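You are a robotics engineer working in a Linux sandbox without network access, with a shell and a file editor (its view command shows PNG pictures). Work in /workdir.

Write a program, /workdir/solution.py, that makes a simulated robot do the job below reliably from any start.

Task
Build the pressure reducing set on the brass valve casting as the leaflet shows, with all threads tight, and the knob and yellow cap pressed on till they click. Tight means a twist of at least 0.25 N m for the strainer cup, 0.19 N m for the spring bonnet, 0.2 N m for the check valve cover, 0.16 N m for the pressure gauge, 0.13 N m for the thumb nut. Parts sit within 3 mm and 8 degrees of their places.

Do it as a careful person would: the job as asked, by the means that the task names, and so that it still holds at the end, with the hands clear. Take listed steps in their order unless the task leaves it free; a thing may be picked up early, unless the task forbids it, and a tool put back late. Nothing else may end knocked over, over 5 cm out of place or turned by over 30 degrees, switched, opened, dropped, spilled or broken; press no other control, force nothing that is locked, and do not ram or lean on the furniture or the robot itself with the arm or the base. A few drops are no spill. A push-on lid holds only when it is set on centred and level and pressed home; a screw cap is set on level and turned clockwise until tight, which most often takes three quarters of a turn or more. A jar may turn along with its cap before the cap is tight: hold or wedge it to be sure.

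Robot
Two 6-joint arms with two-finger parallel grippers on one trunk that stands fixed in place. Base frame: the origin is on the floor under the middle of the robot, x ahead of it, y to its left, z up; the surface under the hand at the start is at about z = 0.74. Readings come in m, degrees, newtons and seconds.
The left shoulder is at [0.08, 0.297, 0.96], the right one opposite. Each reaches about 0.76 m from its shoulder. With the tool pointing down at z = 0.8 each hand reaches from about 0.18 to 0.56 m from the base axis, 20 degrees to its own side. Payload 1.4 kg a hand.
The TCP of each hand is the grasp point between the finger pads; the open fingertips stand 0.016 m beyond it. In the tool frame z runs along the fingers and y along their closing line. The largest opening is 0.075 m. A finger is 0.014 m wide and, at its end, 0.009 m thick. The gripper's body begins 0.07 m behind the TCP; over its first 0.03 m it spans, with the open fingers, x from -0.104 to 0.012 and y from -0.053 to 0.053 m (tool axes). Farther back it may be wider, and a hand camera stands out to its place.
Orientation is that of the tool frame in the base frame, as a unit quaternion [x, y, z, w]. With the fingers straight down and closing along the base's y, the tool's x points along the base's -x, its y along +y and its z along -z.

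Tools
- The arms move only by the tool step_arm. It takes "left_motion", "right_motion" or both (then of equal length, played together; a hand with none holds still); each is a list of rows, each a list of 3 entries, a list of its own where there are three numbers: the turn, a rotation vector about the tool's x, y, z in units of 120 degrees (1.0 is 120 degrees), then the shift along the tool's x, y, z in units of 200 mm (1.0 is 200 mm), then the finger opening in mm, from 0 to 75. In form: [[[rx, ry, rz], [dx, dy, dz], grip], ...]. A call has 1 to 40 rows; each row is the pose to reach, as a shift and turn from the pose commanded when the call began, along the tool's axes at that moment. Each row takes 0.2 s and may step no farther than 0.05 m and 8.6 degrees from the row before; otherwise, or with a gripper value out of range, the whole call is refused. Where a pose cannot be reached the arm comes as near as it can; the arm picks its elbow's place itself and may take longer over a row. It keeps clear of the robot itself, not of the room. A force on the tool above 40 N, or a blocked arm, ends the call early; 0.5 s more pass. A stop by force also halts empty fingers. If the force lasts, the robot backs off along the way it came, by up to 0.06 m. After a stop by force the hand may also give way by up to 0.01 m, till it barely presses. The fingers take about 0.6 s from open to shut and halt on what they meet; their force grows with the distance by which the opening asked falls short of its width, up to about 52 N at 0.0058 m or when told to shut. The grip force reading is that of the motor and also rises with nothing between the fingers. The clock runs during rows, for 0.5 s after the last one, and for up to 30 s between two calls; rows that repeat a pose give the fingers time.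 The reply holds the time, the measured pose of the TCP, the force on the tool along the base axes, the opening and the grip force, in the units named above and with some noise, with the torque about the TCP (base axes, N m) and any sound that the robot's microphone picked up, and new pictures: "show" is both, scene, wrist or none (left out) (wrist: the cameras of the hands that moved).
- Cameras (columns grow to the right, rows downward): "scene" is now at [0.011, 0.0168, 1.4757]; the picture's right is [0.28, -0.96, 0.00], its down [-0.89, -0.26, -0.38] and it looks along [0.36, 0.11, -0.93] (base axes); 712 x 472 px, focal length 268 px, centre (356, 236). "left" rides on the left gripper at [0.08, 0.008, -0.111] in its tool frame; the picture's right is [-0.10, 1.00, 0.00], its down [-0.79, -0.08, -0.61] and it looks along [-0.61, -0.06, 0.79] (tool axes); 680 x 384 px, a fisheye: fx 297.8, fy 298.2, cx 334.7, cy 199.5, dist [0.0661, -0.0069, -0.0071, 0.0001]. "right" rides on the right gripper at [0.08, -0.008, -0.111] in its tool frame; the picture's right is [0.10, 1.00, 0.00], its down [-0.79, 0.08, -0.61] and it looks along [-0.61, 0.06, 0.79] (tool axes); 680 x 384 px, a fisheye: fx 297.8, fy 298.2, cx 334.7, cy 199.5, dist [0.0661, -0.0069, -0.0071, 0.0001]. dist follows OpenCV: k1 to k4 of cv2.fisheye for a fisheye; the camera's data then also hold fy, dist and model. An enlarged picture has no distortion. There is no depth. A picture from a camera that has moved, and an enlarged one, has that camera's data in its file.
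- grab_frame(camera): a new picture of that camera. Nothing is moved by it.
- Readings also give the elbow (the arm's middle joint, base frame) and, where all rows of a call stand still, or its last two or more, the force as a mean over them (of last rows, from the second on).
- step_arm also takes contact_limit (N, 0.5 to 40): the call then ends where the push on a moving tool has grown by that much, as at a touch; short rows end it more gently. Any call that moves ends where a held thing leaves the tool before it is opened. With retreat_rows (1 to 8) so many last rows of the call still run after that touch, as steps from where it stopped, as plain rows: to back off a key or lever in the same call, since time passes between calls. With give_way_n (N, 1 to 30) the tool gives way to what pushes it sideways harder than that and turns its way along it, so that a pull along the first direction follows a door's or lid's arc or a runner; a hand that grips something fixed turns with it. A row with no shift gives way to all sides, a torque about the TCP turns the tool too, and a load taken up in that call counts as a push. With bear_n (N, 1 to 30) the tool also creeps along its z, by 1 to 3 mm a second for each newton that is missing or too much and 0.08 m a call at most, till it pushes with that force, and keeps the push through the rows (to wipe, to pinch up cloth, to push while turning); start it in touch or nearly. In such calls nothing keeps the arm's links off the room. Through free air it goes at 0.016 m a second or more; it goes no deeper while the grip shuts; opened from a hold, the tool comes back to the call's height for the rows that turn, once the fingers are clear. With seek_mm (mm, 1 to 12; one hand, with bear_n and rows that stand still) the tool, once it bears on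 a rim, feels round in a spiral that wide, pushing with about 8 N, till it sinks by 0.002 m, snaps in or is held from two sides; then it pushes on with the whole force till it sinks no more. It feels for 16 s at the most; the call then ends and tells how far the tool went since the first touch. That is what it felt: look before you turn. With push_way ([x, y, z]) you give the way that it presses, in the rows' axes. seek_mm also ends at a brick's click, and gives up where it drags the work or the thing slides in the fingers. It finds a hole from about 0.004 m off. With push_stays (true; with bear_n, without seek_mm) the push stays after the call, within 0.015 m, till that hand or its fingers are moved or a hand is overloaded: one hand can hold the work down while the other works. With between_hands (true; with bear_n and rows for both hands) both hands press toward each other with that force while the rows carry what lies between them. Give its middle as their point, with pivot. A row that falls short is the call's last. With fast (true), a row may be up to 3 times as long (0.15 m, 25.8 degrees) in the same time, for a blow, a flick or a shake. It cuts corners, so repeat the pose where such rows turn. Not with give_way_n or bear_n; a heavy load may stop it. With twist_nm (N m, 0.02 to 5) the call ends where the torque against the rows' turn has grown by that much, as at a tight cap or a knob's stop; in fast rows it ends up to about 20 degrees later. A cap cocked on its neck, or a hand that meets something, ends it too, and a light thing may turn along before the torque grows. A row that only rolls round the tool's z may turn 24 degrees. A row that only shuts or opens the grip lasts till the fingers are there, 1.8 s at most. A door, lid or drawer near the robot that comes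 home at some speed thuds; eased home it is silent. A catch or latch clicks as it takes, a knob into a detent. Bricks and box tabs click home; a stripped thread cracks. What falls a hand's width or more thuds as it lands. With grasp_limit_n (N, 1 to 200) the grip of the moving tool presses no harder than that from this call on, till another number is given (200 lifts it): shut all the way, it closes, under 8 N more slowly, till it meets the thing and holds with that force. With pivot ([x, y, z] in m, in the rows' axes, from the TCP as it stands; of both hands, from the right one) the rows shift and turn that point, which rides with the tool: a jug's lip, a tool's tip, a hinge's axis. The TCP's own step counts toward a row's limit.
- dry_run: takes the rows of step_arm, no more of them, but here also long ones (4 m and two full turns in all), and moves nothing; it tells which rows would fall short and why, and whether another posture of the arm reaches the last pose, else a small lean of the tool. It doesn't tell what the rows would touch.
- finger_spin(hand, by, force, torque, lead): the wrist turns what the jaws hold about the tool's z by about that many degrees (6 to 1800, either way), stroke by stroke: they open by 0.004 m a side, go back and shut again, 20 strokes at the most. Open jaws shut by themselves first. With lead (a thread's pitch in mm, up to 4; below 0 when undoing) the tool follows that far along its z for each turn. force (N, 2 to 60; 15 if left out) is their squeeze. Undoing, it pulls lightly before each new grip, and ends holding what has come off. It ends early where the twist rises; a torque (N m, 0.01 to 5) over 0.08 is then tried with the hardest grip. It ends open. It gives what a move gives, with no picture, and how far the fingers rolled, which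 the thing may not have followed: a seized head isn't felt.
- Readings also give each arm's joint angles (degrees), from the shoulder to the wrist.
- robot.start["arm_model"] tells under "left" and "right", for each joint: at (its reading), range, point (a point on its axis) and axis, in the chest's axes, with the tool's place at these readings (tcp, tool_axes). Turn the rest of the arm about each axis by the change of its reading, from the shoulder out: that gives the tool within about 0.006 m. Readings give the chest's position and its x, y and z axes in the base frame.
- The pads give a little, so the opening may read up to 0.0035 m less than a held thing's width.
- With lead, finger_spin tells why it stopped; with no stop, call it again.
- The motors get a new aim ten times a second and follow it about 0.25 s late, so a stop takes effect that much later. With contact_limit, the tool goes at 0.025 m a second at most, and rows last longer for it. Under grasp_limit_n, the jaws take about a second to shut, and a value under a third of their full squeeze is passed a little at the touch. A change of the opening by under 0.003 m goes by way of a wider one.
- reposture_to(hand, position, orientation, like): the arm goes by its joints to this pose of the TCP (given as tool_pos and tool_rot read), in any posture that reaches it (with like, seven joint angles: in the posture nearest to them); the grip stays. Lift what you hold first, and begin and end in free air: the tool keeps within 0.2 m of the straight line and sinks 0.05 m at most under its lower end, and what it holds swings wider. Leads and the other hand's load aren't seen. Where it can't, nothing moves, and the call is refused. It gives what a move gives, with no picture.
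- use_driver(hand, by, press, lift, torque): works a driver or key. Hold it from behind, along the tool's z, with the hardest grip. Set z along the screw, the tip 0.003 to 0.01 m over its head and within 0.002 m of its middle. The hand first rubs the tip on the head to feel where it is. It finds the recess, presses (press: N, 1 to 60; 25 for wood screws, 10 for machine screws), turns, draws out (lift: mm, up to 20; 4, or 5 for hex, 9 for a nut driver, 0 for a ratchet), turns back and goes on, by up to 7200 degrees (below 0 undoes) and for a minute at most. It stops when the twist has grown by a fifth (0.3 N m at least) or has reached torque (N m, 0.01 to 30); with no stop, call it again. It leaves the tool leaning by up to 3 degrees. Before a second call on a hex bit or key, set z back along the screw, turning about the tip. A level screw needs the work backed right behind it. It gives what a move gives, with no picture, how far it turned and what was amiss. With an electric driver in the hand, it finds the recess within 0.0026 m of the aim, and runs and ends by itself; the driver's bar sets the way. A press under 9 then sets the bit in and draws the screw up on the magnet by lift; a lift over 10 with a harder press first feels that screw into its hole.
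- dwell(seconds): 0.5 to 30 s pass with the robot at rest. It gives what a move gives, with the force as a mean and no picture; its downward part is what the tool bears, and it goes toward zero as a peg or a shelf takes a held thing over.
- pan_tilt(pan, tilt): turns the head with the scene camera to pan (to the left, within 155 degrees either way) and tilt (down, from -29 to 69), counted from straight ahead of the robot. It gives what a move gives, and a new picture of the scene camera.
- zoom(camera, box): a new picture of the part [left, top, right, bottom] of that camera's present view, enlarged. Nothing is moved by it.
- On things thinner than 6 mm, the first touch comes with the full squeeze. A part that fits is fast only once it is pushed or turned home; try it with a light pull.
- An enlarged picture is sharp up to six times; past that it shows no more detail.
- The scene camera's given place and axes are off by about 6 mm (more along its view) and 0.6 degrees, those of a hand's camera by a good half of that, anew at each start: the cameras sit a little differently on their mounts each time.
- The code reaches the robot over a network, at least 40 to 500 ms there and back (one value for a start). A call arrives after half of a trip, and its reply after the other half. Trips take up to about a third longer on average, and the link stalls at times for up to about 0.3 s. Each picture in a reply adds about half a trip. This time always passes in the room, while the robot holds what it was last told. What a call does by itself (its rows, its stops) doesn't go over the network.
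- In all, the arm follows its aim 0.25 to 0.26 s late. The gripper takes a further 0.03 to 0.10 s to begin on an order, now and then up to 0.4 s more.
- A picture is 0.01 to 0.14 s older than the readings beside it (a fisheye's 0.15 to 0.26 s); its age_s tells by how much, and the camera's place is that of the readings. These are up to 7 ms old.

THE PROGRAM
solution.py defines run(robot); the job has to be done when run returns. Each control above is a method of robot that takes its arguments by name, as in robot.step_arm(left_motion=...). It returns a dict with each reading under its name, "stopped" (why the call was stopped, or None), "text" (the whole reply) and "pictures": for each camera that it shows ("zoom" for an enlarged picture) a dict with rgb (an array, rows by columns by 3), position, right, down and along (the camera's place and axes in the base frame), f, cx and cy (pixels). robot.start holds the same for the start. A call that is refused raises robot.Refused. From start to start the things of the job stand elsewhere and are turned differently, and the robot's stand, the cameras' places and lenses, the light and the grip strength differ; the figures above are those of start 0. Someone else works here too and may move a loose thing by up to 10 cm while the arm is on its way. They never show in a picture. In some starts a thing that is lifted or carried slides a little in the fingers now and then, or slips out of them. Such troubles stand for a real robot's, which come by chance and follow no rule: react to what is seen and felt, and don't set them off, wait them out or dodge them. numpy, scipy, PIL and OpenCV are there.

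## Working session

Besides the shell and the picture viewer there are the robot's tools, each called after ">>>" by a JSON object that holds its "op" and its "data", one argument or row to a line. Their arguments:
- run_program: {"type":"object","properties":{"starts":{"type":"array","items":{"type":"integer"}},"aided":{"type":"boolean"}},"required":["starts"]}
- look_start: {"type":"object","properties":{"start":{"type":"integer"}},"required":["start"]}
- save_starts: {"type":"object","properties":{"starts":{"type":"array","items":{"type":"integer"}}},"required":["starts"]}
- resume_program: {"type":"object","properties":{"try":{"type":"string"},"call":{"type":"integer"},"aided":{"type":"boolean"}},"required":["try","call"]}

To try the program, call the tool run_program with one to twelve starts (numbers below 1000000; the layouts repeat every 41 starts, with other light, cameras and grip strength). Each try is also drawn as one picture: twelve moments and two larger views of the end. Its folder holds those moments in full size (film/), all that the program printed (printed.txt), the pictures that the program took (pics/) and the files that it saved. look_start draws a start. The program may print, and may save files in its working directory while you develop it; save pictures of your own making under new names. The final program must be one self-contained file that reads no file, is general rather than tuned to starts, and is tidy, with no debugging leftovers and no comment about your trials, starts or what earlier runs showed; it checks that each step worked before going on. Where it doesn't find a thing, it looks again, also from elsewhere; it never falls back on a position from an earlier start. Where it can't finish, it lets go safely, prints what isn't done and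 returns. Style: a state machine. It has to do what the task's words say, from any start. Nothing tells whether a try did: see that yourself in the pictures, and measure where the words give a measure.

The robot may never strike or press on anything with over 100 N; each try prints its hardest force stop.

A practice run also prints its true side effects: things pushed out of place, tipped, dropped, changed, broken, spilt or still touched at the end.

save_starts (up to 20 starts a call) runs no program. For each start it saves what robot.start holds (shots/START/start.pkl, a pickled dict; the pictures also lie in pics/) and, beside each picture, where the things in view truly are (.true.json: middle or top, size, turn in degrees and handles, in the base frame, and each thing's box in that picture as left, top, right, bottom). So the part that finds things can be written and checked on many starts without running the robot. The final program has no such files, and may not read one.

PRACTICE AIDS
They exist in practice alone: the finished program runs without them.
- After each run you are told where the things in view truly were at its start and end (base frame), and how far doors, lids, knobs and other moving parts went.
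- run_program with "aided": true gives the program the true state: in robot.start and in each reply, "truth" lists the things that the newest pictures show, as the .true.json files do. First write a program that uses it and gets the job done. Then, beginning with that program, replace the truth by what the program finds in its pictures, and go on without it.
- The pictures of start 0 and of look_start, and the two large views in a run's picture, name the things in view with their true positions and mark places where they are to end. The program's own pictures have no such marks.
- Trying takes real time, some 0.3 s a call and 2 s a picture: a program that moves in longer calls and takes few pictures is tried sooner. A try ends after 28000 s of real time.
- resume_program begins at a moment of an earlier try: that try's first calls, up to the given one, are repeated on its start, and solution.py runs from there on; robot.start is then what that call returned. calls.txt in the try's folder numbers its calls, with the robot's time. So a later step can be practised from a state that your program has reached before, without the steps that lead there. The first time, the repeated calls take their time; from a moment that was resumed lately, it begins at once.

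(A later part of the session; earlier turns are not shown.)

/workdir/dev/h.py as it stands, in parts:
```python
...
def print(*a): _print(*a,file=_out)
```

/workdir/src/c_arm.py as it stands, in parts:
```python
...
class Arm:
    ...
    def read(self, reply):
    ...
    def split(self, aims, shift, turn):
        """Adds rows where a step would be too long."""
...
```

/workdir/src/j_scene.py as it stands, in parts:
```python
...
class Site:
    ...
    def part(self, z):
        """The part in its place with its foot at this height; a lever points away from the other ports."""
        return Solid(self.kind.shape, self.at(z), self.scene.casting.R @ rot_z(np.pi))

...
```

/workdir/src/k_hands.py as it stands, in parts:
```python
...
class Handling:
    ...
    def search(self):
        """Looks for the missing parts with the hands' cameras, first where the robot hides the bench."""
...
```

>>> {"op": "run_program", "data": {
  "starts": [0,1,2,3,8,11,13,15,16,19],
  "aided": true
}}

```text
start 0: the program ran to its end; ended at 1980 s after 1355 calls; force stops 0; side effects: none; picture: runs/026_start0/film.png
truly, at the start (base frame, m): valve casting middle [0.373, -0.15, 0.773], turned -89.0 degrees; strainer mesh middle [0.502, 0.42, 0.794], turned -90.0 degrees; cup seal middle [0.364, 0.42, 0.766], turned -90.0 degrees; reducer cartridge middle [0.572, 0.375, 0.757], turned 80.0 degrees; diaphragm middle [0.364, 0.35, 0.771], turned -90.0 degrees; slip ring middle [0.504, 0.103, 0.755], turned 13.0 degrees; coil spring middle [0.291, 0.212, 0.774], turned 128.0 degrees; spring plate middle [0.467, 0.023, 0.749], turned 79.0 degrees; check valve middle [0.399, 0.088, 0.758], turned 154.0 degrees; fibre washer middle [0.364, 0.21, 0.766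], turned -90.0 degrees; stop lever middle [0.3, 0.324, 0.766], turned -90.0 degrees; strainer cup middle [0.498, 0.323, 0.785], turned 14.0 degrees; spring bonnet middle [0.345, 0.033, 0.762], turned -18.0 degrees; setting knob middle [0.271, 0.457, 0.757], turned 42.0 degrees; check valve cover middle [0.439, 0.181, 0.767], turned 100.0 degrees; test point cap middle [0.518, -0.05, 0.748], turned -39.0 degrees
truly, at the end (base frame, m): valve casting middle [0.371, -0.149, 0.773], turned -94.0 degrees; strainer mesh middle [0.375, -0.09, 0.807], turned -171.0 degrees; cup seal middle [0.375, -0.091, 0.784], turned -171.0 degrees; fibre washer middle [0.367, -0.204, 0.791], turned 118.0 degrees; stop lever middle [0.3, 0.324, 0.766], turned -90.0 degrees; strainer cup middle [0.375, -0.09, 0.816], turned -92.0 degrees; spring bonnet middle [0.371, -0.15, 0.83], turned 170.0 degrees; setting knob middle [0.371, -0.15, 0.864], turned -14.0 degrees; check valve cover middle [0.367, -0.204, 0.806], turned -57.0 degrees; test point cap middle [0.365, -0.236, 0.793], turned -37.0 degrees; pressure gauge middle [0.559, 0.293, 0.761], turned 4.0 degrees; thumb nut middle [0.246, 0.308, 0.747], turned 100.0 degrees; reducer kit board middle [0.402, 0.28, 0.754], turned -90.0 degrees; clip pack middle [0.362, 0.64, 0.749], turned -86.0 degrees; olive pack middle [0.472, 0.64, 0.749], turned -86.0 degrees
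truly, parts that move: brown site box right front ear turns from 90 (shut) to 0 (open) degrees: -0 at the start, -0 to -0 on the way, -0 at the end; brown site box right inner wall turns from 90 (shut) to 0 (open) degrees: 0 at the start, 0 to 0 on the way, 0 at the end; brown site box right wall top turns from 90 (shut) to 0 (open) degrees: 0 at the start, 0 to 0 on the way, 0 at the end

start 1: the program ran to its end; ended at 2462 s after 1874 calls; force stops 0; side effects: none; picture: runs/026_start1/film.png
truly, at the start (base frame, m): valve casting middle [0.465, -0.198, 0.773], turned 86.0 degrees; strainer mesh middle [0.552, 0.32, 0.794], turned -90.0 degrees; cup seal middle [0.414, 0.32, 0.766], turned -90.0 degrees; reducer cartridge middle [0.48, 0.389, 0.757], turned 51.0 degrees; diaphragm middle [0.414, 0.25, 0.771], turned -90.0 degrees; slip ring middle [0.372, 0.4, 0.745], turned -157.0 degrees; coil spring middle [0.339, 0.325, 0.774], turned -102.0 degrees; spring plate middle [0.363, 0.013, 0.763], turned -54.0 degrees; check valve middle [0.387, 0.182, 0.772], turned -28.0 degrees; fibre washer middle [0.414, 0.11, 0.766], turned -90.0 degrees; stop lever middle [0.35, 0.224, 0.766], turned -90.0 degrees; strainer cup middle [0.541, 0.098, 0.785], turned 9.0 degrees; spring bonnet middle [0.58, 0.261, 0.791], turned 46.0 degrees; setting knob middle [0.538, 0.394, 0.749], turned 76.0 degrees; check valve cover middle [0.352, -0.162, 0.753], turned 94.0 degrees; test point cap middle [0.3, 0.236, 0.748], turned 105.0 degrees
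truly, at the end (base frame, m): valve casting middle [0.466, -0.198, 0.773], turned 85.0 degrees; strainer mesh middle [0.461, -0.255, 0.807], turned 69.0 degrees; cup seal middle [0.461, -0.255, 0.784], turned 38.0 degrees; coil spring middle [0.161, 0.016, 0.066], turned 66.0 degrees; fibre washer middle [0.47, -0.142, 0.791], turned -171.0 degrees; stop lever middle [0.454, -0.335, 0.794], turned 83.0 degrees; strainer cup middle [0.461, -0.256, 0.816], turned 62.0 degrees; spring bonnet middle [0.466, -0.196, 0.83], turned -88.0 degrees; setting knob middle [0.466, -0.196, 0.864], turned 26.0 degrees; check valve cover middle [0.47, -0.142, 0.806], turned 140.0 degrees; test point cap middle [0.473, -0.11, 0.793], turned 105.0 degrees; pressure gauge middle [0.476, -0.076, 0.8], turned -142.0 degrees; thumb nut middle [0.457, -0.312, 0.803], turned 63.0 degrees; clip pack middle [0.412, 0.54, 0.749], turned -86.0 degrees; reducer kit board middle [0.452, 0.18, 0.754], turned -90.0 degrees; olive pack middle [0.522, 0.54, 0.749], turned -86.0 degrees

start 2: the program ran to its end; ended at 1712 s after 1261 calls; force stops 0; side effects: none; picture: runs/026_start2/film.png
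truly, at the start (base frame, m): valve casting middle [0.342, -0.32, 0.773], turned -90.0 degrees; strainer mesh middle [0.452, 0.22, 0.794], turned -90.0 degrees; cup seal middle [0.314, 0.22, 0.766], turned -90.0 degrees; reducer cartridge middle [0.357, 0.156, 0.771], turned 92.0 degrees; diaphragm middle [0.314, 0.15, 0.771], turned -90.0 degrees; slip ring middle [0.413, -0.079, 0.759], turned -107.0 degrees; coil spring middle [0.468, -0.195, 0.76], turned 34.0 degrees; spring plate middle [0.194, 0.18, 0.749], turned -71.0 degrees; check valve middle [0.402, -0.199, 0.758], turned -178.0 degrees; fibre washer middle [0.314, 0.01, 0.766], turned -90.0 degrees; stop lever middle [0.25, 0.124, 0.766], turned -90.0 degrees; strainer cup middle [0.517, 0.186, 0.771], turned -40.0 degrees; spring bonnet middle [0.399, 0.094, 0.791], turned -109.0 degrees; setting knob middle [0.245, -0.148, 0.749], turned -142.0 degrees; check valve cover middle [0.223, -0.268, 0.753], turned 47.0 degrees; test point cap middle [0.279, -0.221, 0.748], turned 123.0 degrees
truly, at the end (base frame, m): valve casting middle [0.342, -0.321, 0.773], turned -91.0 degrees; strainer mesh middle [0.343, -0.263, 0.807], turned -178.0 degrees; cup seal middle [0.343, -0.263, 0.784], turned 179.0 degrees; reducer cartridge middle [0.342, -0.323, 0.793], turned -13.0 degrees; diaphragm middle [0.341, -0.323, 0.8], turned 101.0 degrees; slip ring middle [0.342, -0.323, 0.803], turned -144.0 degrees; spring plate middle [0.194, 0.18, 0.749], turned -71.0 degrees; fibre washer middle [0.34, -0.377, 0.791], turned 133.0 degrees; stop lever middle [0.345, -0.183, 0.794], turned -91.0 degrees; strainer cup middle [0.343, -0.263, 0.82], turned 12.0 degrees; spring bonnet middle [0.342, -0.323, 0.83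], turned -175.0 degrees; setting knob middle [0.342, -0.323, 0.864], turned 171.0 degrees; check valve cover middle [0.34, -0.377, 0.806], turned -62.0 degrees; test point cap middle [0.339, -0.409, 0.793], turned -41.0 degrees; pressure gauge middle [0.339, -0.443, 0.8], turned 81.0 degrees; thumb nut middle [0.344, -0.207, 0.809], turned -153.0 degrees

start 3: the program ran to its end; ended at 1489 s after 1232 calls; force stops 0; side effects: none; picture: runs/026_start3/film.png
truly, at the start (base frame, m): valve casting middle [0.264, -0.196, 0.773], turned -83.0 degrees; strainer mesh middle [0.452, 0.37, 0.794], turned -90.0 degrees; cup seal middle [0.314, 0.37, 0.766], turned -90.0 degrees; reducer cartridge middle [0.205, 0.257, 0.757], turned 48.0 degrees; diaphragm middle [0.314, 0.3, 0.771], turned -90.0 degrees; slip ring middle [0.523, 0.28, 0.745], turned 60.0 degrees; coil spring middle [0.458, -0.102, 0.76], turned -147.0 degrees; spring plate middle [0.437, 0.122, 0.763], turned -112.0 degrees; check valve middle [0.181, 0.297, 0.75], turned 90.0 degrees; fibre washer middle [0.314, 0.16, 0.766], turned -90.0 degrees; stop lever middle [0.25, 0.274, 0.766], turned -90.0 degrees; strainer cup middle [0.522, 0.34, 0.771], turned 95.0 degrees; spring bonnet middle [0.45, 0.203, 0.791], turned 97.0 degrees; setting knob middle [0.301, 0.066, 0.763], turned 133.0 degrees; check valve cover middle [0.349, 0.237, 0.767], turned 169.0 degrees; test point cap middle [0.211, 0.112, 0.748], turned -20.0 degrees
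truly, at the end (base frame, m): valve casting middle [0.3, -0.195, 0.773], turned -88.0 degrees; strainer mesh middle [0.298, -0.137, 0.807], turned 173.0 degrees; cup seal middle [0.298, -0.137, 0.784], turned -161.0 degrees; check valve middle [0.181, 0.297, 0.75], turned 90.0 degrees; fibre washer middle [0.302, -0.251, 0.791], turned -88.0 degrees; stop lever middle [0.25, 0.274, 0.766], turned -90.0 degrees; strainer cup middle [0.299, -0.137, 0.816], turned -9.0 degrees; spring bonnet middle [0.3, -0.197, 0.83], turned 109.0 degrees; setting knob middle [0.3, -0.197, 0.864], turned 102.0 degrees; check valve cover middle [0.349, 0.237, 0.767], turned 169.0 degrees; test point cap middle [0.211, 0.112, 0.748], turned -20.0 degrees; pressure gauge middle [0.365, 0.009, 0.761], turned 6.0 degrees; thumb nut middle [0.376, -0.107, 0.747], turned -10.0 degrees; reducer kit board middle [0.352, 0.23, 0.754], turned -90.0 degrees; clip pack middle [0.312, 0.59, 0.749], turned -86.0 degrees; olive pack middle [0.422, 0.59, 0.749], turned -86.0 degrees
truly, parts that move: brown site box right front ear turns from 90 (shut) to 0 (open) degrees: -0 at the start, -0 to -0 on the way, -0 at the end; brown site box right inner wall turns from 90 (shut) to 0 (open) degrees: 0 at the start, 0 to 0 on the way, 0 at the end

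start 8: the program ran to its end; ended at 2111 s after 1635 calls; force stops 0; side effects: none; picture: runs/026_start8/film.png
truly, at the start (base frame, m): valve casting middle [0.419, -0.318, 0.773], turned -110.0 degrees; strainer mesh middle [0.602, 0.27, 0.794], turned -90.0 degrees; cup seal middle [0.464, 0.27, 0.766], turned -90.0 degrees; reducer cartridge middle [0.684, 0.304, 0.757], turned 52.0 degrees; diaphragm middle [0.464, 0.2, 0.771], turned -90.0 degrees; slip ring middle [0.401, -0.05, 0.754], turned 157.0 degrees; coil spring middle [0.342, -0.023, 0.76], turned 83.0 degrees; spring plate middle [0.592, 0.157, 0.763], turned 153.0 degrees; check valve middle [0.38, 0.097, 0.772], turned 115.0 degrees; fibre washer middle [0.464, 0.06, 0.766], turned -90.0 degrees; stop lever middle [0.4, 0.174, 0.766], turned -90.0 degrees; strainer cup middle [0.498, 0.129, 0.785], turned 121.0 degrees; spring bonnet middle [0.534, 0.29, 0.791], turned -154.0 degrees; setting knob middle [0.52, -0.096, 0.749], turned -151.0 degrees; check valve cover middle [0.603, -0.104, 0.753], turned 10.0 degrees; test point cap middle [0.475, -0.077, 0.748], turned 46.0 degrees
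truly, at the end (base frame, m): valve casting middle [0.418, -0.314, 0.773], turned -114.0 degrees; strainer mesh middle [0.442, -0.261, 0.807], turned -65.0 degrees; cup seal middle [0.442, -0.261, 0.784], turned -47.0 degrees; stop lever middle [0.475, -0.188, 0.794], turned -116.0 degrees; strainer cup middle [0.442, -0.261, 0.816], turned 105.0 degrees; spring bonnet middle [0.418, -0.315, 0.83], turned -122.0 degrees; setting knob middle [0.347, -0.192, 0.757], turned 104.0 degrees; check valve cover middle [0.396, -0.365, 0.806], turned -95.0 degrees; test point cap middle [0.383, -0.394, 0.793], turned 85.0 degrees; pressure gauge middle [0.369, -0.425, 0.8], turned 24.0 degrees; thumb nut middle [0.465, -0.209, 0.803], turned -21.0 degrees; clip pack middle [0.462, 0.49, 0.749], turned -86.0 degrees; brown site box right inner wall middle [0.454, 0.599, 0.741], turned to 0.0 degrees (shut 90.0, open 0.0); olive pack middle [0.572, 0.49, 0.749], turned -86.0 degrees; reducer kit board middle [0.502, 0.132, 0.754], turned -91.0 degrees; brown site box right wall top middle [0.454, 0.628, 0.741], turned to 0.0 degrees (shut 90.0, open 0.0)
truly, parts that move: brown site box right front ear turns from 90 (shut) to 0 (open) degrees: -0 at the start, -0 to -0 on the way, -0 at the end; brown site box front wall turns from 90 (shut) to 0 (open) degrees: 0 at the start, 0 to 0 on the way, 0 at the end; brown site box right inner wall turns from 90 (shut) to 0 (open) degrees: 0 at the start, 0 to 0 on the way, 0 at the end; brown site box right wall top turns from 90 (shut) to 0 (open) degrees: 0 at the start, 0 to 0 on the way, 0 at the end

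start 11: the program ran to its end; ended at 1415 s after 1047 calls; force stops 0; side effects: none; picture: runs/026_start11/film.png
truly, at the start (base frame, m): valve casting middle [0.338, -0.303, 0.773], turned -102.0 degrees; strainer mesh middle [0.452, 0.27, 0.794], turned -90.0 degrees; cup seal middle [0.314, 0.27, 0.766], turned -90.0 degrees; reducer cartridge middle [0.405, 0.107, 0.771], turned 31.0 degrees; diaphragm middle [0.314, 0.2, 0.771], turned -90.0 degrees; slip ring middle [0.359, -0.001, 0.759], turned 106.0 degrees; coil spring middle [0.24, -0.036, 0.774], turned -38.0 degrees; spring plate middle [0.244, 0.273, 0.763], turned -24.0 degrees; check valve middle [0.357, 0.127, 0.772], turned -36.0 degrees; fibre washer middle [0.314, 0.06, 0.766], turned -90.0 degrees; stop lever middle [0.25, 0.174, 0.766], turned -90.0 degrees; strainer cup middle [0.5, 0.33, 0.771], turned 56.0 degrees; spring bonnet middle [0.349, 0.362, 0.777], turned -89.0 degrees; setting knob middle [0.46, -0.07, 0.749], turned -161.0 degrees; check valve cover middle [0.192, 0.27, 0.753], turned 85.0 degrees; test point cap middle [0.287, 0.108, 0.762], turned 92.0 degrees
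truly, at the end (base frame, m): valve casting middle [0.338, -0.302, 0.773], turned -103.0 degrees; strainer mesh middle [0.35, -0.245, 0.807], turned -178.0 degrees; cup seal middle [0.351, -0.245, 0.784], turned -159.0 degrees; check valve middle [0.325, -0.356, 0.795], turned 100.0 degrees; fibre washer middle [0.325, -0.356, 0.791], turned 137.0 degrees; stop lever middle [0.25, 0.174, 0.766], turned -90.0 degrees; strainer cup middle [0.351, -0.245, 0.816], turned 18.0 degrees; spring bonnet middle [0.337, -0.303, 0.83], turned -152.0 degrees; setting knob middle [0.337, -0.303, 0.864], turned 117.0 degrees; check valve cover middle [0.192, 0.27, 0.753], turned 85.0 degrees; test point cap middle [0.287, 0.108, 0.762], turned 92.0 degrees; pressure gauge middle [0.519, 0.192, 0.761], turned -169.0 degrees; thumb nut middle [0.181, 0.164, 0.747], turned 176.0 degrees; clip pack middle [0.312, 0.49, 0.749], turned -86.0 degrees; olive pack middle [0.422, 0.49, 0.749], turned -86.0 degrees; reducer kit board middle [0.352, 0.13, 0.754], turned -90.0 degrees
truly, parts that move: brown site box right front ear turns from 90 (shut) to 0 (open) degrees: -0 at the start, -0 to -0 on the way, -0 at the end; brown site box right inner wall turns from 90 (shut) to 0 (open) degrees: 0 at the start, 0 to 0 on the way, 0 at the end; brown site box right wall top turns from 90 (shut) to 0 (open) degrees: 0 at the start, 0 to 0 on the way, 0 at the end; brown site box front wall turns from 90 (shut) to 0 (open) degrees: 0 at the start, 0 to 0 on the way, 0 at the end; brown site box right outer wall turns from 90 (shut) to 0 (open) degrees: 0 at the start, 0 to 0 on the way, 0 at the end

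start 13: the program ran to its end; ended at 2533 s after 1873 calls; force stops 0; side effects: none; picture: runs/026_start13/film.png
truly, at the start (base frame, m): valve casting middle [0.508, -0.229, 0.773], turned 72.0 degrees; strainer mesh middle [0.552, 0.32, 0.794], turned -90.0 degrees; cup seal middle [0.414, 0.32, 0.766], turned -90.0 degrees; reducer cartridge middle [0.284, 0.127, 0.751], turned 90.0 degrees; diaphragm middle [0.414, 0.25, 0.771], turned -90.0 degrees; slip ring middle [0.309, 0.219, 0.754], turned 90.0 degrees; coil spring middle [0.457, 0.171, 0.774], turned -68.0 degrees; spring plate middle [0.404, -0.006, 0.749], turned 27.0 degrees; check valve middle [0.501, 0.151, 0.772], turned 5.0 degrees; fibre washer middle [0.414, 0.11, 0.766], turned -90.0 degrees; stop lever middle [0.35, 0.224, 0.766], turned -90.0 degrees; strainer cup middle [0.643, 0.31, 0.76], turned 88.0 degrees; spring bonnet middle [0.495, 0.067, 0.791], turned 99.0 degrees; setting knob middle [0.493, -0.024, 0.749], turned -88.0 degrees; check valve cover middle [0.351, 0.348, 0.767], turned 69.0 degrees; test point cap middle [0.47, 0.299, 0.762], turned -152.0 degrees
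truly, at the end (base frame, m): valve casting middle [0.451, -0.24, 0.773], turned 71.0 degrees; strainer mesh middle [0.431, -0.295, 0.807], turned 154.0 degrees; cup seal middle [0.431, -0.295, 0.784], turned -39.0 degrees; reducer cartridge middle [0.295, -0.172, 0.751], turned 119.0 degrees; stop lever middle [0.404, -0.37, 0.794], turned 69.0 degrees; strainer cup middle [0.431, -0.295, 0.816], turned -49.0 degrees; spring bonnet middle [0.451, -0.239, 0.83], turned 34.0 degrees; setting knob middle [0.451, -0.239, 0.864], turned 1.0 degrees; check valve cover middle [0.469, -0.188, 0.806], turned 150.0 degrees; test point cap middle [0.48, -0.158, 0.793], turned -95.0 degrees; pressure gauge middle [0.491, -0.125, 0.8], turned -45.0 degrees; thumb nut middle [0.413, -0.348, 0.803], turned 129.0 degrees; clip pack middle [0.412, 0.54, 0.749], turned -86.0 degrees; reducer kit board middle [0.452, 0.18, 0.754], turned -90.0 degrees; olive pack middle [0.522, 0.54, 0.749], turned -86.0 degrees; brown site box right inner wall middle [0.404, 0.649, 0.741], turned to 0.0 degrees (shut 90.0, open 0.0)
truly, parts that move: brown site box right inner wall turns from 90 (shut) to 0 (open) degrees: 0 at the start, 0 to 0 on the way, 0 at the end

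start 15: the program ran to its end; ended at 1862 s after 1376 calls; force stops 0; side effects: none; picture: runs/026_start15/film.png
truly, at the start (base frame, m): valve casting middle [0.537, -0.263, 0.773], turned 71.0 degrees; strainer mesh middle [0.602, 0.32, 0.794], turned -90.0 degrees; cup seal middle [0.464, 0.32, 0.766], turned -90.0 degrees; reducer cartridge middle [0.4, 0.391, 0.751], turned 1.0 degrees; diaphragm middle [0.464, 0.25, 0.771], turned -90.0 degrees; slip ring middle [0.679, 0.308, 0.745], turned 160.0 degrees; coil spring middle [0.54, 0.279, 0.774], turned -45.0 degrees; spring plate middle [0.333, 0.17, 0.749], turned -47.0 degrees; check valve middle [0.379, -0.097, 0.758], turned 130.0 degrees; fibre washer middle [0.464, 0.11, 0.766], turned -90.0 degrees; stop lever middle [0.4, 0.224, 0.766], turned -90.0 degrees; strainer cup middle [0.445, 0.404, 0.771], turned -85.0 degrees; spring bonnet middle [0.613, -0.022, 0.782], turned -4.0 degrees; setting knob middle [0.577, 0.124, 0.763], turned -117.0 degrees; check valve cover middle [0.39, 0.291, 0.767], turned -74.0 degrees; test point cap middle [0.34, 0.246, 0.748], turned -16.0 degrees
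truly, at the end (base frame, m): valve casting middle [0.472, -0.281, 0.773], turned 71.0 degrees; strainer mesh middle [0.453, -0.336, 0.807], turned -17.0 degrees; cup seal middle [0.453, -0.336, 0.784], turned -166.0 degrees; fibre washer middle [0.491, -0.228, 0.791], turned 40.0 degrees; stop lever middle [0.4, 0.224, 0.766], turned -90.0 degrees; strainer cup middle [0.453, -0.337, 0.816], turned -136.0 degrees; spring bonnet middle [0.473, -0.28, 0.83], turned -49.0 degrees; setting knob middle [0.473, -0.28, 0.864], turned 39.0 degrees; check valve cover middle [0.49, -0.229, 0.806], turned -29.0 degrees; test point cap middle [0.5, -0.198, 0.793], turned 60.0 degrees; pressure gauge middle [0.511, -0.166, 0.804], turned -78.0 degrees; thumb nut middle [0.56, 0.384, 0.747], turned 65.0 degrees; clip pack middle [0.462, 0.54, 0.749], turned -86.0 degrees; reducer kit board middle [0.502, 0.18, 0.754], turned -90.0 degrees; olive pack middle [0.572, 0.54, 0.749], turned -86.0 degrees; brown site box right inner wall middle [0.454, 0.649, 0.741], turned to 0.0 degrees (shut 90.0, open 0.0)
truly, parts that move: brown site box right front ear turns from 90 (shut) to 0 (open) degrees: -0 at the start, -0 to -0 on the way, -0 at the end; brown site box front wall turns from 90 (shut) to 0 (open) degrees: 0 at the start, 0 to 0 on the way, 0 at the end; brown site box right inner wall turns from 90 (shut) to 0 (open) degrees: 0 at the start, 0 to 0 on the way, 0 at the end

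start 16: the program ran to its end; ended at 1467 s after 1190 calls; force stops 0; side effects: none; picture: runs/026_start16/film.png
truly, at the start (base frame, m): valve casting middle [0.356, -0.294, 0.773], turned -73.0 degrees; strainer mesh middle [0.502, 0.27, 0.794], turned -90.0 degrees; cup seal middle [0.364, 0.27, 0.766], turned -90.0 degrees; reducer cartridge middle [0.437, 0.236, 0.771], turned 26.0 degrees; diaphragm middle [0.364, 0.2, 0.771], turned -90.0 degrees; slip ring middle [0.393, 0.341, 0.745], turned 84.0 degrees; coil spring middle [0.497, -0.072, 0.76], turned -70.0 degrees; spring plate middle [0.375, 0.124, 0.763], turned 51.0 degrees; check valve middle [0.442, 0.021, 0.772], turned 81.0 degrees; fibre washer middle [0.364, 0.06, 0.766], turned -90.0 degrees; stop lever middle [0.3, 0.174, 0.766], turned -90.0 degrees; strainer cup middle [0.462, 0.149, 0.785], turned 149.0 degrees; spring bonnet middle [0.473, 0.345, 0.777], turned 65.0 degrees; setting knob middle [0.502, -0.145, 0.749], turned -8.0 degrees; check valve cover middle [0.239, 0.061, 0.753], turned -123.0 degrees; test point cap middle [0.275, 0.272, 0.762], turned 127.0 degrees
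truly, at the end (base frame, m): valve casting middle [0.358, -0.293, 0.773], turned -73.0 degrees; strainer mesh middle [0.34, -0.237, 0.807], turned -166.0 degrees; cup seal middle [0.34, -0.237, 0.784], turned -91.0 degrees; fibre washer middle [0.374, -0.346, 0.791], turned 112.0 degrees; stop lever middle [0.3, 0.174, 0.766], turned -90.0 degrees; strainer cup middle [0.34, -0.237, 0.816], turned 85.0 degrees; spring bonnet middle [0.358, -0.294, 0.83], turned -48.0 degrees; setting knob middle [0.358, -0.294, 0.864], turned -93.0 degrees; check valve cover middle [0.374, -0.346, 0.806], turned -179.0 degrees; test point cap middle [0.383, -0.377, 0.793], turned -23.0 degrees; pressure gauge middle [0.303, -0.114, 0.761], turned -106.0 degrees; thumb nut middle [0.477, 0.06, 0.761], turned -152.0 degrees; clip pack middle [0.362, 0.49, 0.749], turned -86.0 degrees; olive pack middle [0.472, 0.49, 0.749], turned -86.0 degrees; reducer kit board middle [0.402, 0.13, 0.754], turned -90.0 degrees; brown site box right inner wall middle [0.354, 0.599, 0.741], turned to 0.0 degrees (shut 90.0, open 0.0)
truly, parts that move: brown site box right front ear turns from 90 (shut) to 0 (open) degrees: -0 at the start, -0 to -0 on the way, -0 at the end; brown site box front wall turns from 90 (shut) to 0 (open) degrees: 0 at the start, 0 to 0 on the way, 0 at the end; brown site box right inner wall turns from 90 (shut) to 0 (open) degrees: 0 at the start, 0 to 0 on the way, 0 at the end; brown site box right wall top turns from 90 (shut) to 0 (open) degrees: 0 at the start, 0 to 0 on the way, 0 at the end; brown site box right outer wall turns from 90 (shut) to 0 (open) degrees: 0 at the start, 0 to 0 on the way, 0 at the end

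start 19: the program ran to its end; ended at 1496 s after 1189 calls; force stops 0; side effects: none; picture: runs/026_start19/film.png
truly, at the start (base frame, m): valve casting middle [0.484, -0.299, 0.773], turned -16.0 degrees; strainer mesh middle [0.602, 0.22, 0.794], turned -90.0 degrees; cup seal middle [0.464, 0.22, 0.766], turned -90.0 degrees; reducer cartridge middle [0.664, 0.155, 0.757], turned -138.0 degrees; diaphragm middle [0.464, 0.15, 0.771], turned -90.0 degrees; slip ring middle [0.587, -0.144, 0.745], turned -95.0 degrees; coil spring middle [0.572, 0.064, 0.774], turned -166.0 degrees; spring plate middle [0.526, -0.001, 0.763], turned 114.0 degrees; check valve middle [0.378, -0.029, 0.772], turned -149.0 degrees; fibre washer middle [0.464, 0.01, 0.766], turned -90.0 degrees; stop lever middle [0.4, 0.124, 0.766], turned -90.0 degrees; strainer cup middle [0.575, 0.308, 0.771], turned 107.0 degrees; spring bonnet middle [0.648, 0.276, 0.782], turned -3.0 degrees; setting knob middle [0.429, -0.11, 0.749], turned 34.0 degrees; check valve cover middle [0.338, 0.074, 0.753], turned -160.0 degrees; pressure gauge middle [0.491, -0.14, 0.761], turned -171.0 degrees
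truly, at the end (base frame, m): valve casting middle [0.425, -0.3, 0.773], turned -17.0 degrees; strainer mesh middle [0.368, -0.282, 0.807], turned 164.0 degrees; cup seal middle [0.368, -0.283, 0.784], turned -24.0 degrees; fibre washer middle [0.478, -0.316, 0.791], turned -13.0 degrees; stop lever middle [0.4, 0.124, 0.766], turned -90.0 degrees; strainer cup middle [0.369, -0.283, 0.816], turned 44.0 degrees; spring bonnet middle [0.426, -0.3, 0.83], turned -1.0 degrees; setting knob middle [0.426, -0.3, 0.864], turned -60.0 degrees; check valve cover middle [0.478, -0.316, 0.806], turned -144.0 degrees; test point cap middle [0.508, -0.325, 0.793], turned 20.0 degrees; pressure gauge middle [0.349, -0.14, 0.761], turned 137.0 degrees; thumb nut middle [0.428, -0.158, 0.747], turned 6.0 degrees; clip pack middle [0.462, 0.44, 0.749], turned -86.0 degrees; brown site box right inner wall middle [0.454, 0.549, 0.741], turned to 0.0 degrees (shut 90.0, open 0.0); brown site box right front ear middle [0.372, 0.612, 0.741], turned to -0.0 degrees (shut 90.0, open 0.0); brown site box right wall top middle [0.454, 0.578, 0.741], turned to 0.0 degrees (shut 90.0, open 0.0)
truly, parts that move: brown site box right front ear turns from 90 (shut) to 0 (open) degrees: -0 at the start, -0 to -0 on the way, -0 at the end; brown site box front wall turns from 90 (shut) to 0 (open) degrees: 0 at the start, 0 to 0 on the way, 0 at the end; brown site box right inner wall turns from 90 (shut) to 0 (open) degrees: 0 at the start, 0 to 0 on the way, 0 at the end; brown site box right wall top turns from 90 (shut) to 0 (open) degrees: 0 at the start, 0 to 0 on the way, 0 at the end; brown site box right outer wall turns from 90 (shut) to 0 (open) degrees: 0 at the start, 0 to 0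 on the way, 0 at the end
```

```bash
cd /workdir; cat > dev/sum.py <<'E'
"""sum.py run [starts]: per part, the lines of note"""
import sys,glob,re
run=sys.argv[1]; W=int(__import__('os').environ.get('W',170))
for d in sorted(glob.glob(f'/workdir/runs/{run}_start*'),key=lambda d:int(d.split('start')[-1])):
    s=d.split('start')[-1]
    if sys.argv[2:] and s not in sys.argv[2:]: continue
    L=open(d+'/OUT.txt').read().replace('np.float64','').split('\n'); print('####',s,L[-2],'|',L[-3][:150]); part=''; last=None
    for l in L:
        if l.startswith('=='): part=l[3:].split(' t ')[0]
        if re.search(r'^!!|BAD|SKIPPED|CRASH|LOGERR|enter False|fasten False',l):
            l=re.sub(r"\{'name.*'centre': (\[.*?\]).*'tilt': (\d+).*",r'\1 \2',l); l=re.sub(r'\s+',' ',l)
            key=re.sub(r'[\d.]+','',l)
            if key!=last: print(f' {part.split()[-1] if part else ""}:',l[:W])
            last=key
E
python3 dev/sum.py 026
```

```text
#### 0 END t 1980 cpu 220 | The set is built.
 plate: !! fetch the fingers did not close on the spring plate as they should t 799 n 543 [0.466, 0.022, 0.749] 0
 bonnet: !! fetch the fingers did not close on the spring bonnet as they should t 891 n 609 [0.345, 0.036, 0.762] 99
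 valve:  enter False L[ 0.2 -0.5 62.9] S[-1.4 0.4 58. ] E[-1.3 0.7 56.9] start 40 n 919
 gauge: !! fetch the left arm was stopped: stopped in row 8 (left hand): the held thing left the tool; the commanded pose is now the measured one t 1780 n 1182 [0.559, 0.293, 0.7
 gauge: !! recover the pressure gauge slipped out of the fingers t 1784 n 1184 [0.559, 0.293, 0.761] 90
 gauge: !! find the casting was not found t 1801 n 1202 [0.559, 0.293, 0.761] 90
 gauge: SKIPPED pressure gauge
 gauge: !! find the casting was not found t 1841 n 1236 [0.3, 0.324, 0.766] 0
 gauge: SKIPPED stop lever
 gauge: !! find the casting was not found t 1920 n 1304 [0.246, 0.308, 0.747] 0
 gauge: SKIPPED thumb nut
#### 1 END t 2462 cpu 292 | The set is built.
 cup: !! fetch the strainer cup is not where it was seen t 235 n 183 [0.541, 0.098, 0.785] 0
 spring: !! fit the coil spring slipped out of the fingers t 696 n 547 [0.202, -0.008, 0.414] 28
 spring: !! find the coil spring was not found t 863 n 691 [0.161, 0.016, 0.066] 180
 spring: SKIPPED coil spring
 plate: !! fetch the fingers did not close on the spring plate as they should t 1226 n 1004 [0.362, 0.012, 0.763] 0
 plate:  SEEN dz -0.2 tilt 0 sh 0.19 TRUE [-1.21 -1.99] dz -24 tilt 0 BAD t 1282 n 1057
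#### 2 END t 1712 cpu 251 | The set is built.
 cup:  fasten False 124 [ 1. 1.1 50.1] F -0
 cup: !! fit the right arm cannot reach there t 291 n 236 [0.342, -0.262, 0.82] 0
 cup: !! fetch no way was found to take the strainer cup t 313 n 260 [0.342, -0.262, 0.82] 0
 cup: SKIPPED strainer cup
 spring:  enter False L[-1. 0.5 71.6] S[ 0.8 -0.2 67.4] E[ 0.4 -2. 66.8] start 58 n 485
 plate: !! fetch the spring plate is not where it was seen t 650 n 517 [0.194, 0.18, 0.749] 0
 plate: SKIPPED spring plate
 nut:  fasten False 99 [ 4.4 1.2 59.7] F 6
 nut: !! fit the right arm cannot reach there t 1658 n 1203 None
 nut: !! find the casting was not found t 1679 n 1227 [0.344, -0.207, 0.809] 0
 nut: SKIPPED thumb nut
#### 3 END t 1489 cpu 252 | The set is built.
 diaphragm: !! fetch the fingers did not close on the diaphragm as they should t 553 n 421 [0.314, 0.3, 0.771] 0
 plate: !! fetch the fingers did not close on the spring plate as they should t 881 n 690 [0.437, 0.122, 0.763] 0
 valve: !! fetch the check valve is not where it was seen t 1244 n 971 [0.181, 0.297, 0.75] 90
 valve: !! find the casting was not found t 1267 n 994 [0.181, 0.297, 0.75] 90
 valve: SKIPPED check valve
 valve: !! find the casting was not found t 1315 n 1045 [0.349, 0.237, 0.767] 0
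 valve: SKIPPED check valve cover
 valve: !! find the casting was not found t 1376 n 1113 [0.211, 0.112, 0.748] 0
 valve: SKIPPED test point cap
 valve: !! find the casting was not found t 1440 n 1181 [0.365, 0.009, 0.761] 0
 valve: SKIPPED pressure gauge
#### 8 END t 2111 cpu 228 | The set is built.
 knob: !! fetch the setting knob was handled often, to no avail t 1152 n 960 [0.347, -0.192, 0.757] 90
 knob: !! find the casting was not found t 1183 n 997 [0.347, -0.192, 0.757] 90
 knob: !! fetch the setting knob was handled often, to no avail t 1196 n 1014 [0.347, -0.192, 0.757] 90
 knob: SKIPPED setting knob
 nut:  enter False L[-0.2 0.2 68. ] S[ 2.7 0.8 65.8] E[ 3.2 -1.6 64.5] start 62 n 1515
#### 11 END t 1415 cpu 191 | The set is built.
 cover: !! fetch the check valve cover is not where it was seen t 1122 n 785 [0.192, 0.27, 0.753] 0
 cover: !! find the casting was not found t 1150 n 809 [0.192, 0.27, 0.753] 0
 cover: SKIPPED check valve cover
 cover: !! find the casting was not found t 1207 n 860 [0.287, 0.108, 0.762] 0
 cover: SKIPPED test point cap
 cover: !! find the casting was not found t 1283 n 928 [0.519, 0.192, 0.761] 0
 cover: SKIPPED pressure gauge
 cover: !! find the casting was not found t 1358 n 996 [0.25, 0.174, 0.766] 0
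 cover: SKIPPED stop lever
#### 13 END t 2532 cpu 312 | The set is built.
 cartridge: !! fetch the reducer cartridge was handled often, to no avail t 831 n 700 [0.295, -0.172, 0.751] 90
 cartridge: SKIPPED reducer cartridge
 diaphragm: !! fetch the fingers did not close on the diaphragm as they should t 917 n 784 [0.414, 0.251, 0.771] 0
 diaphragm:  SEEN dz 9.1 tilt 1 sh 0.59 TRUE [ 0.07 -1.85] dz -1 tilt 21 BAD t 1012 n 867
 ring: !! fetch it found no way there; nothing moved t 1032 n 884 [0.309, 0.219, 0.754] 32
 spring:  enter False L[-0.4 0.1 69.9] S[-1.2 0.6 67.3] E[-2.2 2.6 66.8] start 58 n 1026
 spring:  enter False L[-0.3 -0.4 69.9] S[ 1.6 -0.4 66.9] E[ 0.9 1.1 66.1] start 58 n 1041
#### 15 END t 1862 cpu 243 | The set is built.
 cartridge: !! fetch the fingers did not get down to the reducer cartridge t 536 n 371 [0.33, 0.081, 0.757] 0
 plate: !! fetch the fingers did not close on the spring plate as they should t 840 n 616 [0.333, 0.171, 0.749] 0
 gauge:  fasten False [-0.1 0.1 43.8] F 2
 gauge: !! fit the right arm cannot reach there t 1662 n 1182 [0.511, -0.166, 0.804] 0
 gauge: !! find the casting was not found t 1686 n 1206 [0.511, -0.166, 0.804] 0
 gauge: SKIPPED pressure gauge
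 gauge: !! find the casting was not found t 1738 n 1257 [0.4, 0.224, 0.766] 0
 gauge: SKIPPED stop lever
 gauge: !! find the casting was not found t 1809 n 1325 [0.56, 0.384, 0.747] 0
 gauge: SKIPPED thumb nut
#### 16 END t 1467 cpu 229 | The set is built.
 plate: !! fetch the fingers did not close on the spring plate as they should t 666 n 526 [0.375, 0.123, 0.763] 0
 gauge: !! fetch the fingers did not close on the pressure gauge as they should t 1302 n 999 [0.303, -0.114, 0.761] 180
 gauge: !! find the casting was not found t 1320 n 1020 [0.303, -0.114, 0.761] 180
 gauge: SKIPPED pressure gauge
 gauge: !! find the casting was not found t 1363 n 1071 [0.3, 0.174, 0.766] 0
 gauge: SKIPPED stop lever
 gauge: !! find the casting was not found t 1422 n 1139 [0.477, 0.06, 0.761] 0
 gauge: SKIPPED thumb nut
#### 19 END t 1496 cpu 207 | The set is built.
 spring:  enter False L[ 0.1 -0.2 71.6] S[ 0. 0.1 68.4] E[-1.6 1.3 66.7] start 58 n 514
 spring:  enter False L[-0.6 -0.4 71.5] S[ 1. 0.2 67.6] E[ 0.3 1.4 65.9] start 58 n 529
 gauge: !! fit the pressure gauge slipped out of the fingers t 1328 n 999 [0.491, -0.14, 0.761] 0
 gauge: !! find the casting was not found t 1344 n 1019 [0.349, -0.14, 0.761] 90
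 gauge: SKIPPED pressure gauge
 gauge: !! find the casting was not found t 1389 n 1070 [0.4, 0.124, 0.766] 0
 gauge: SKIPPED stop lever
 gauge: !! find the casting was not found t 1450 n 1138 [0.428, -0.158, 0.747] 0
 gauge: SKIPPED thumb nut
```

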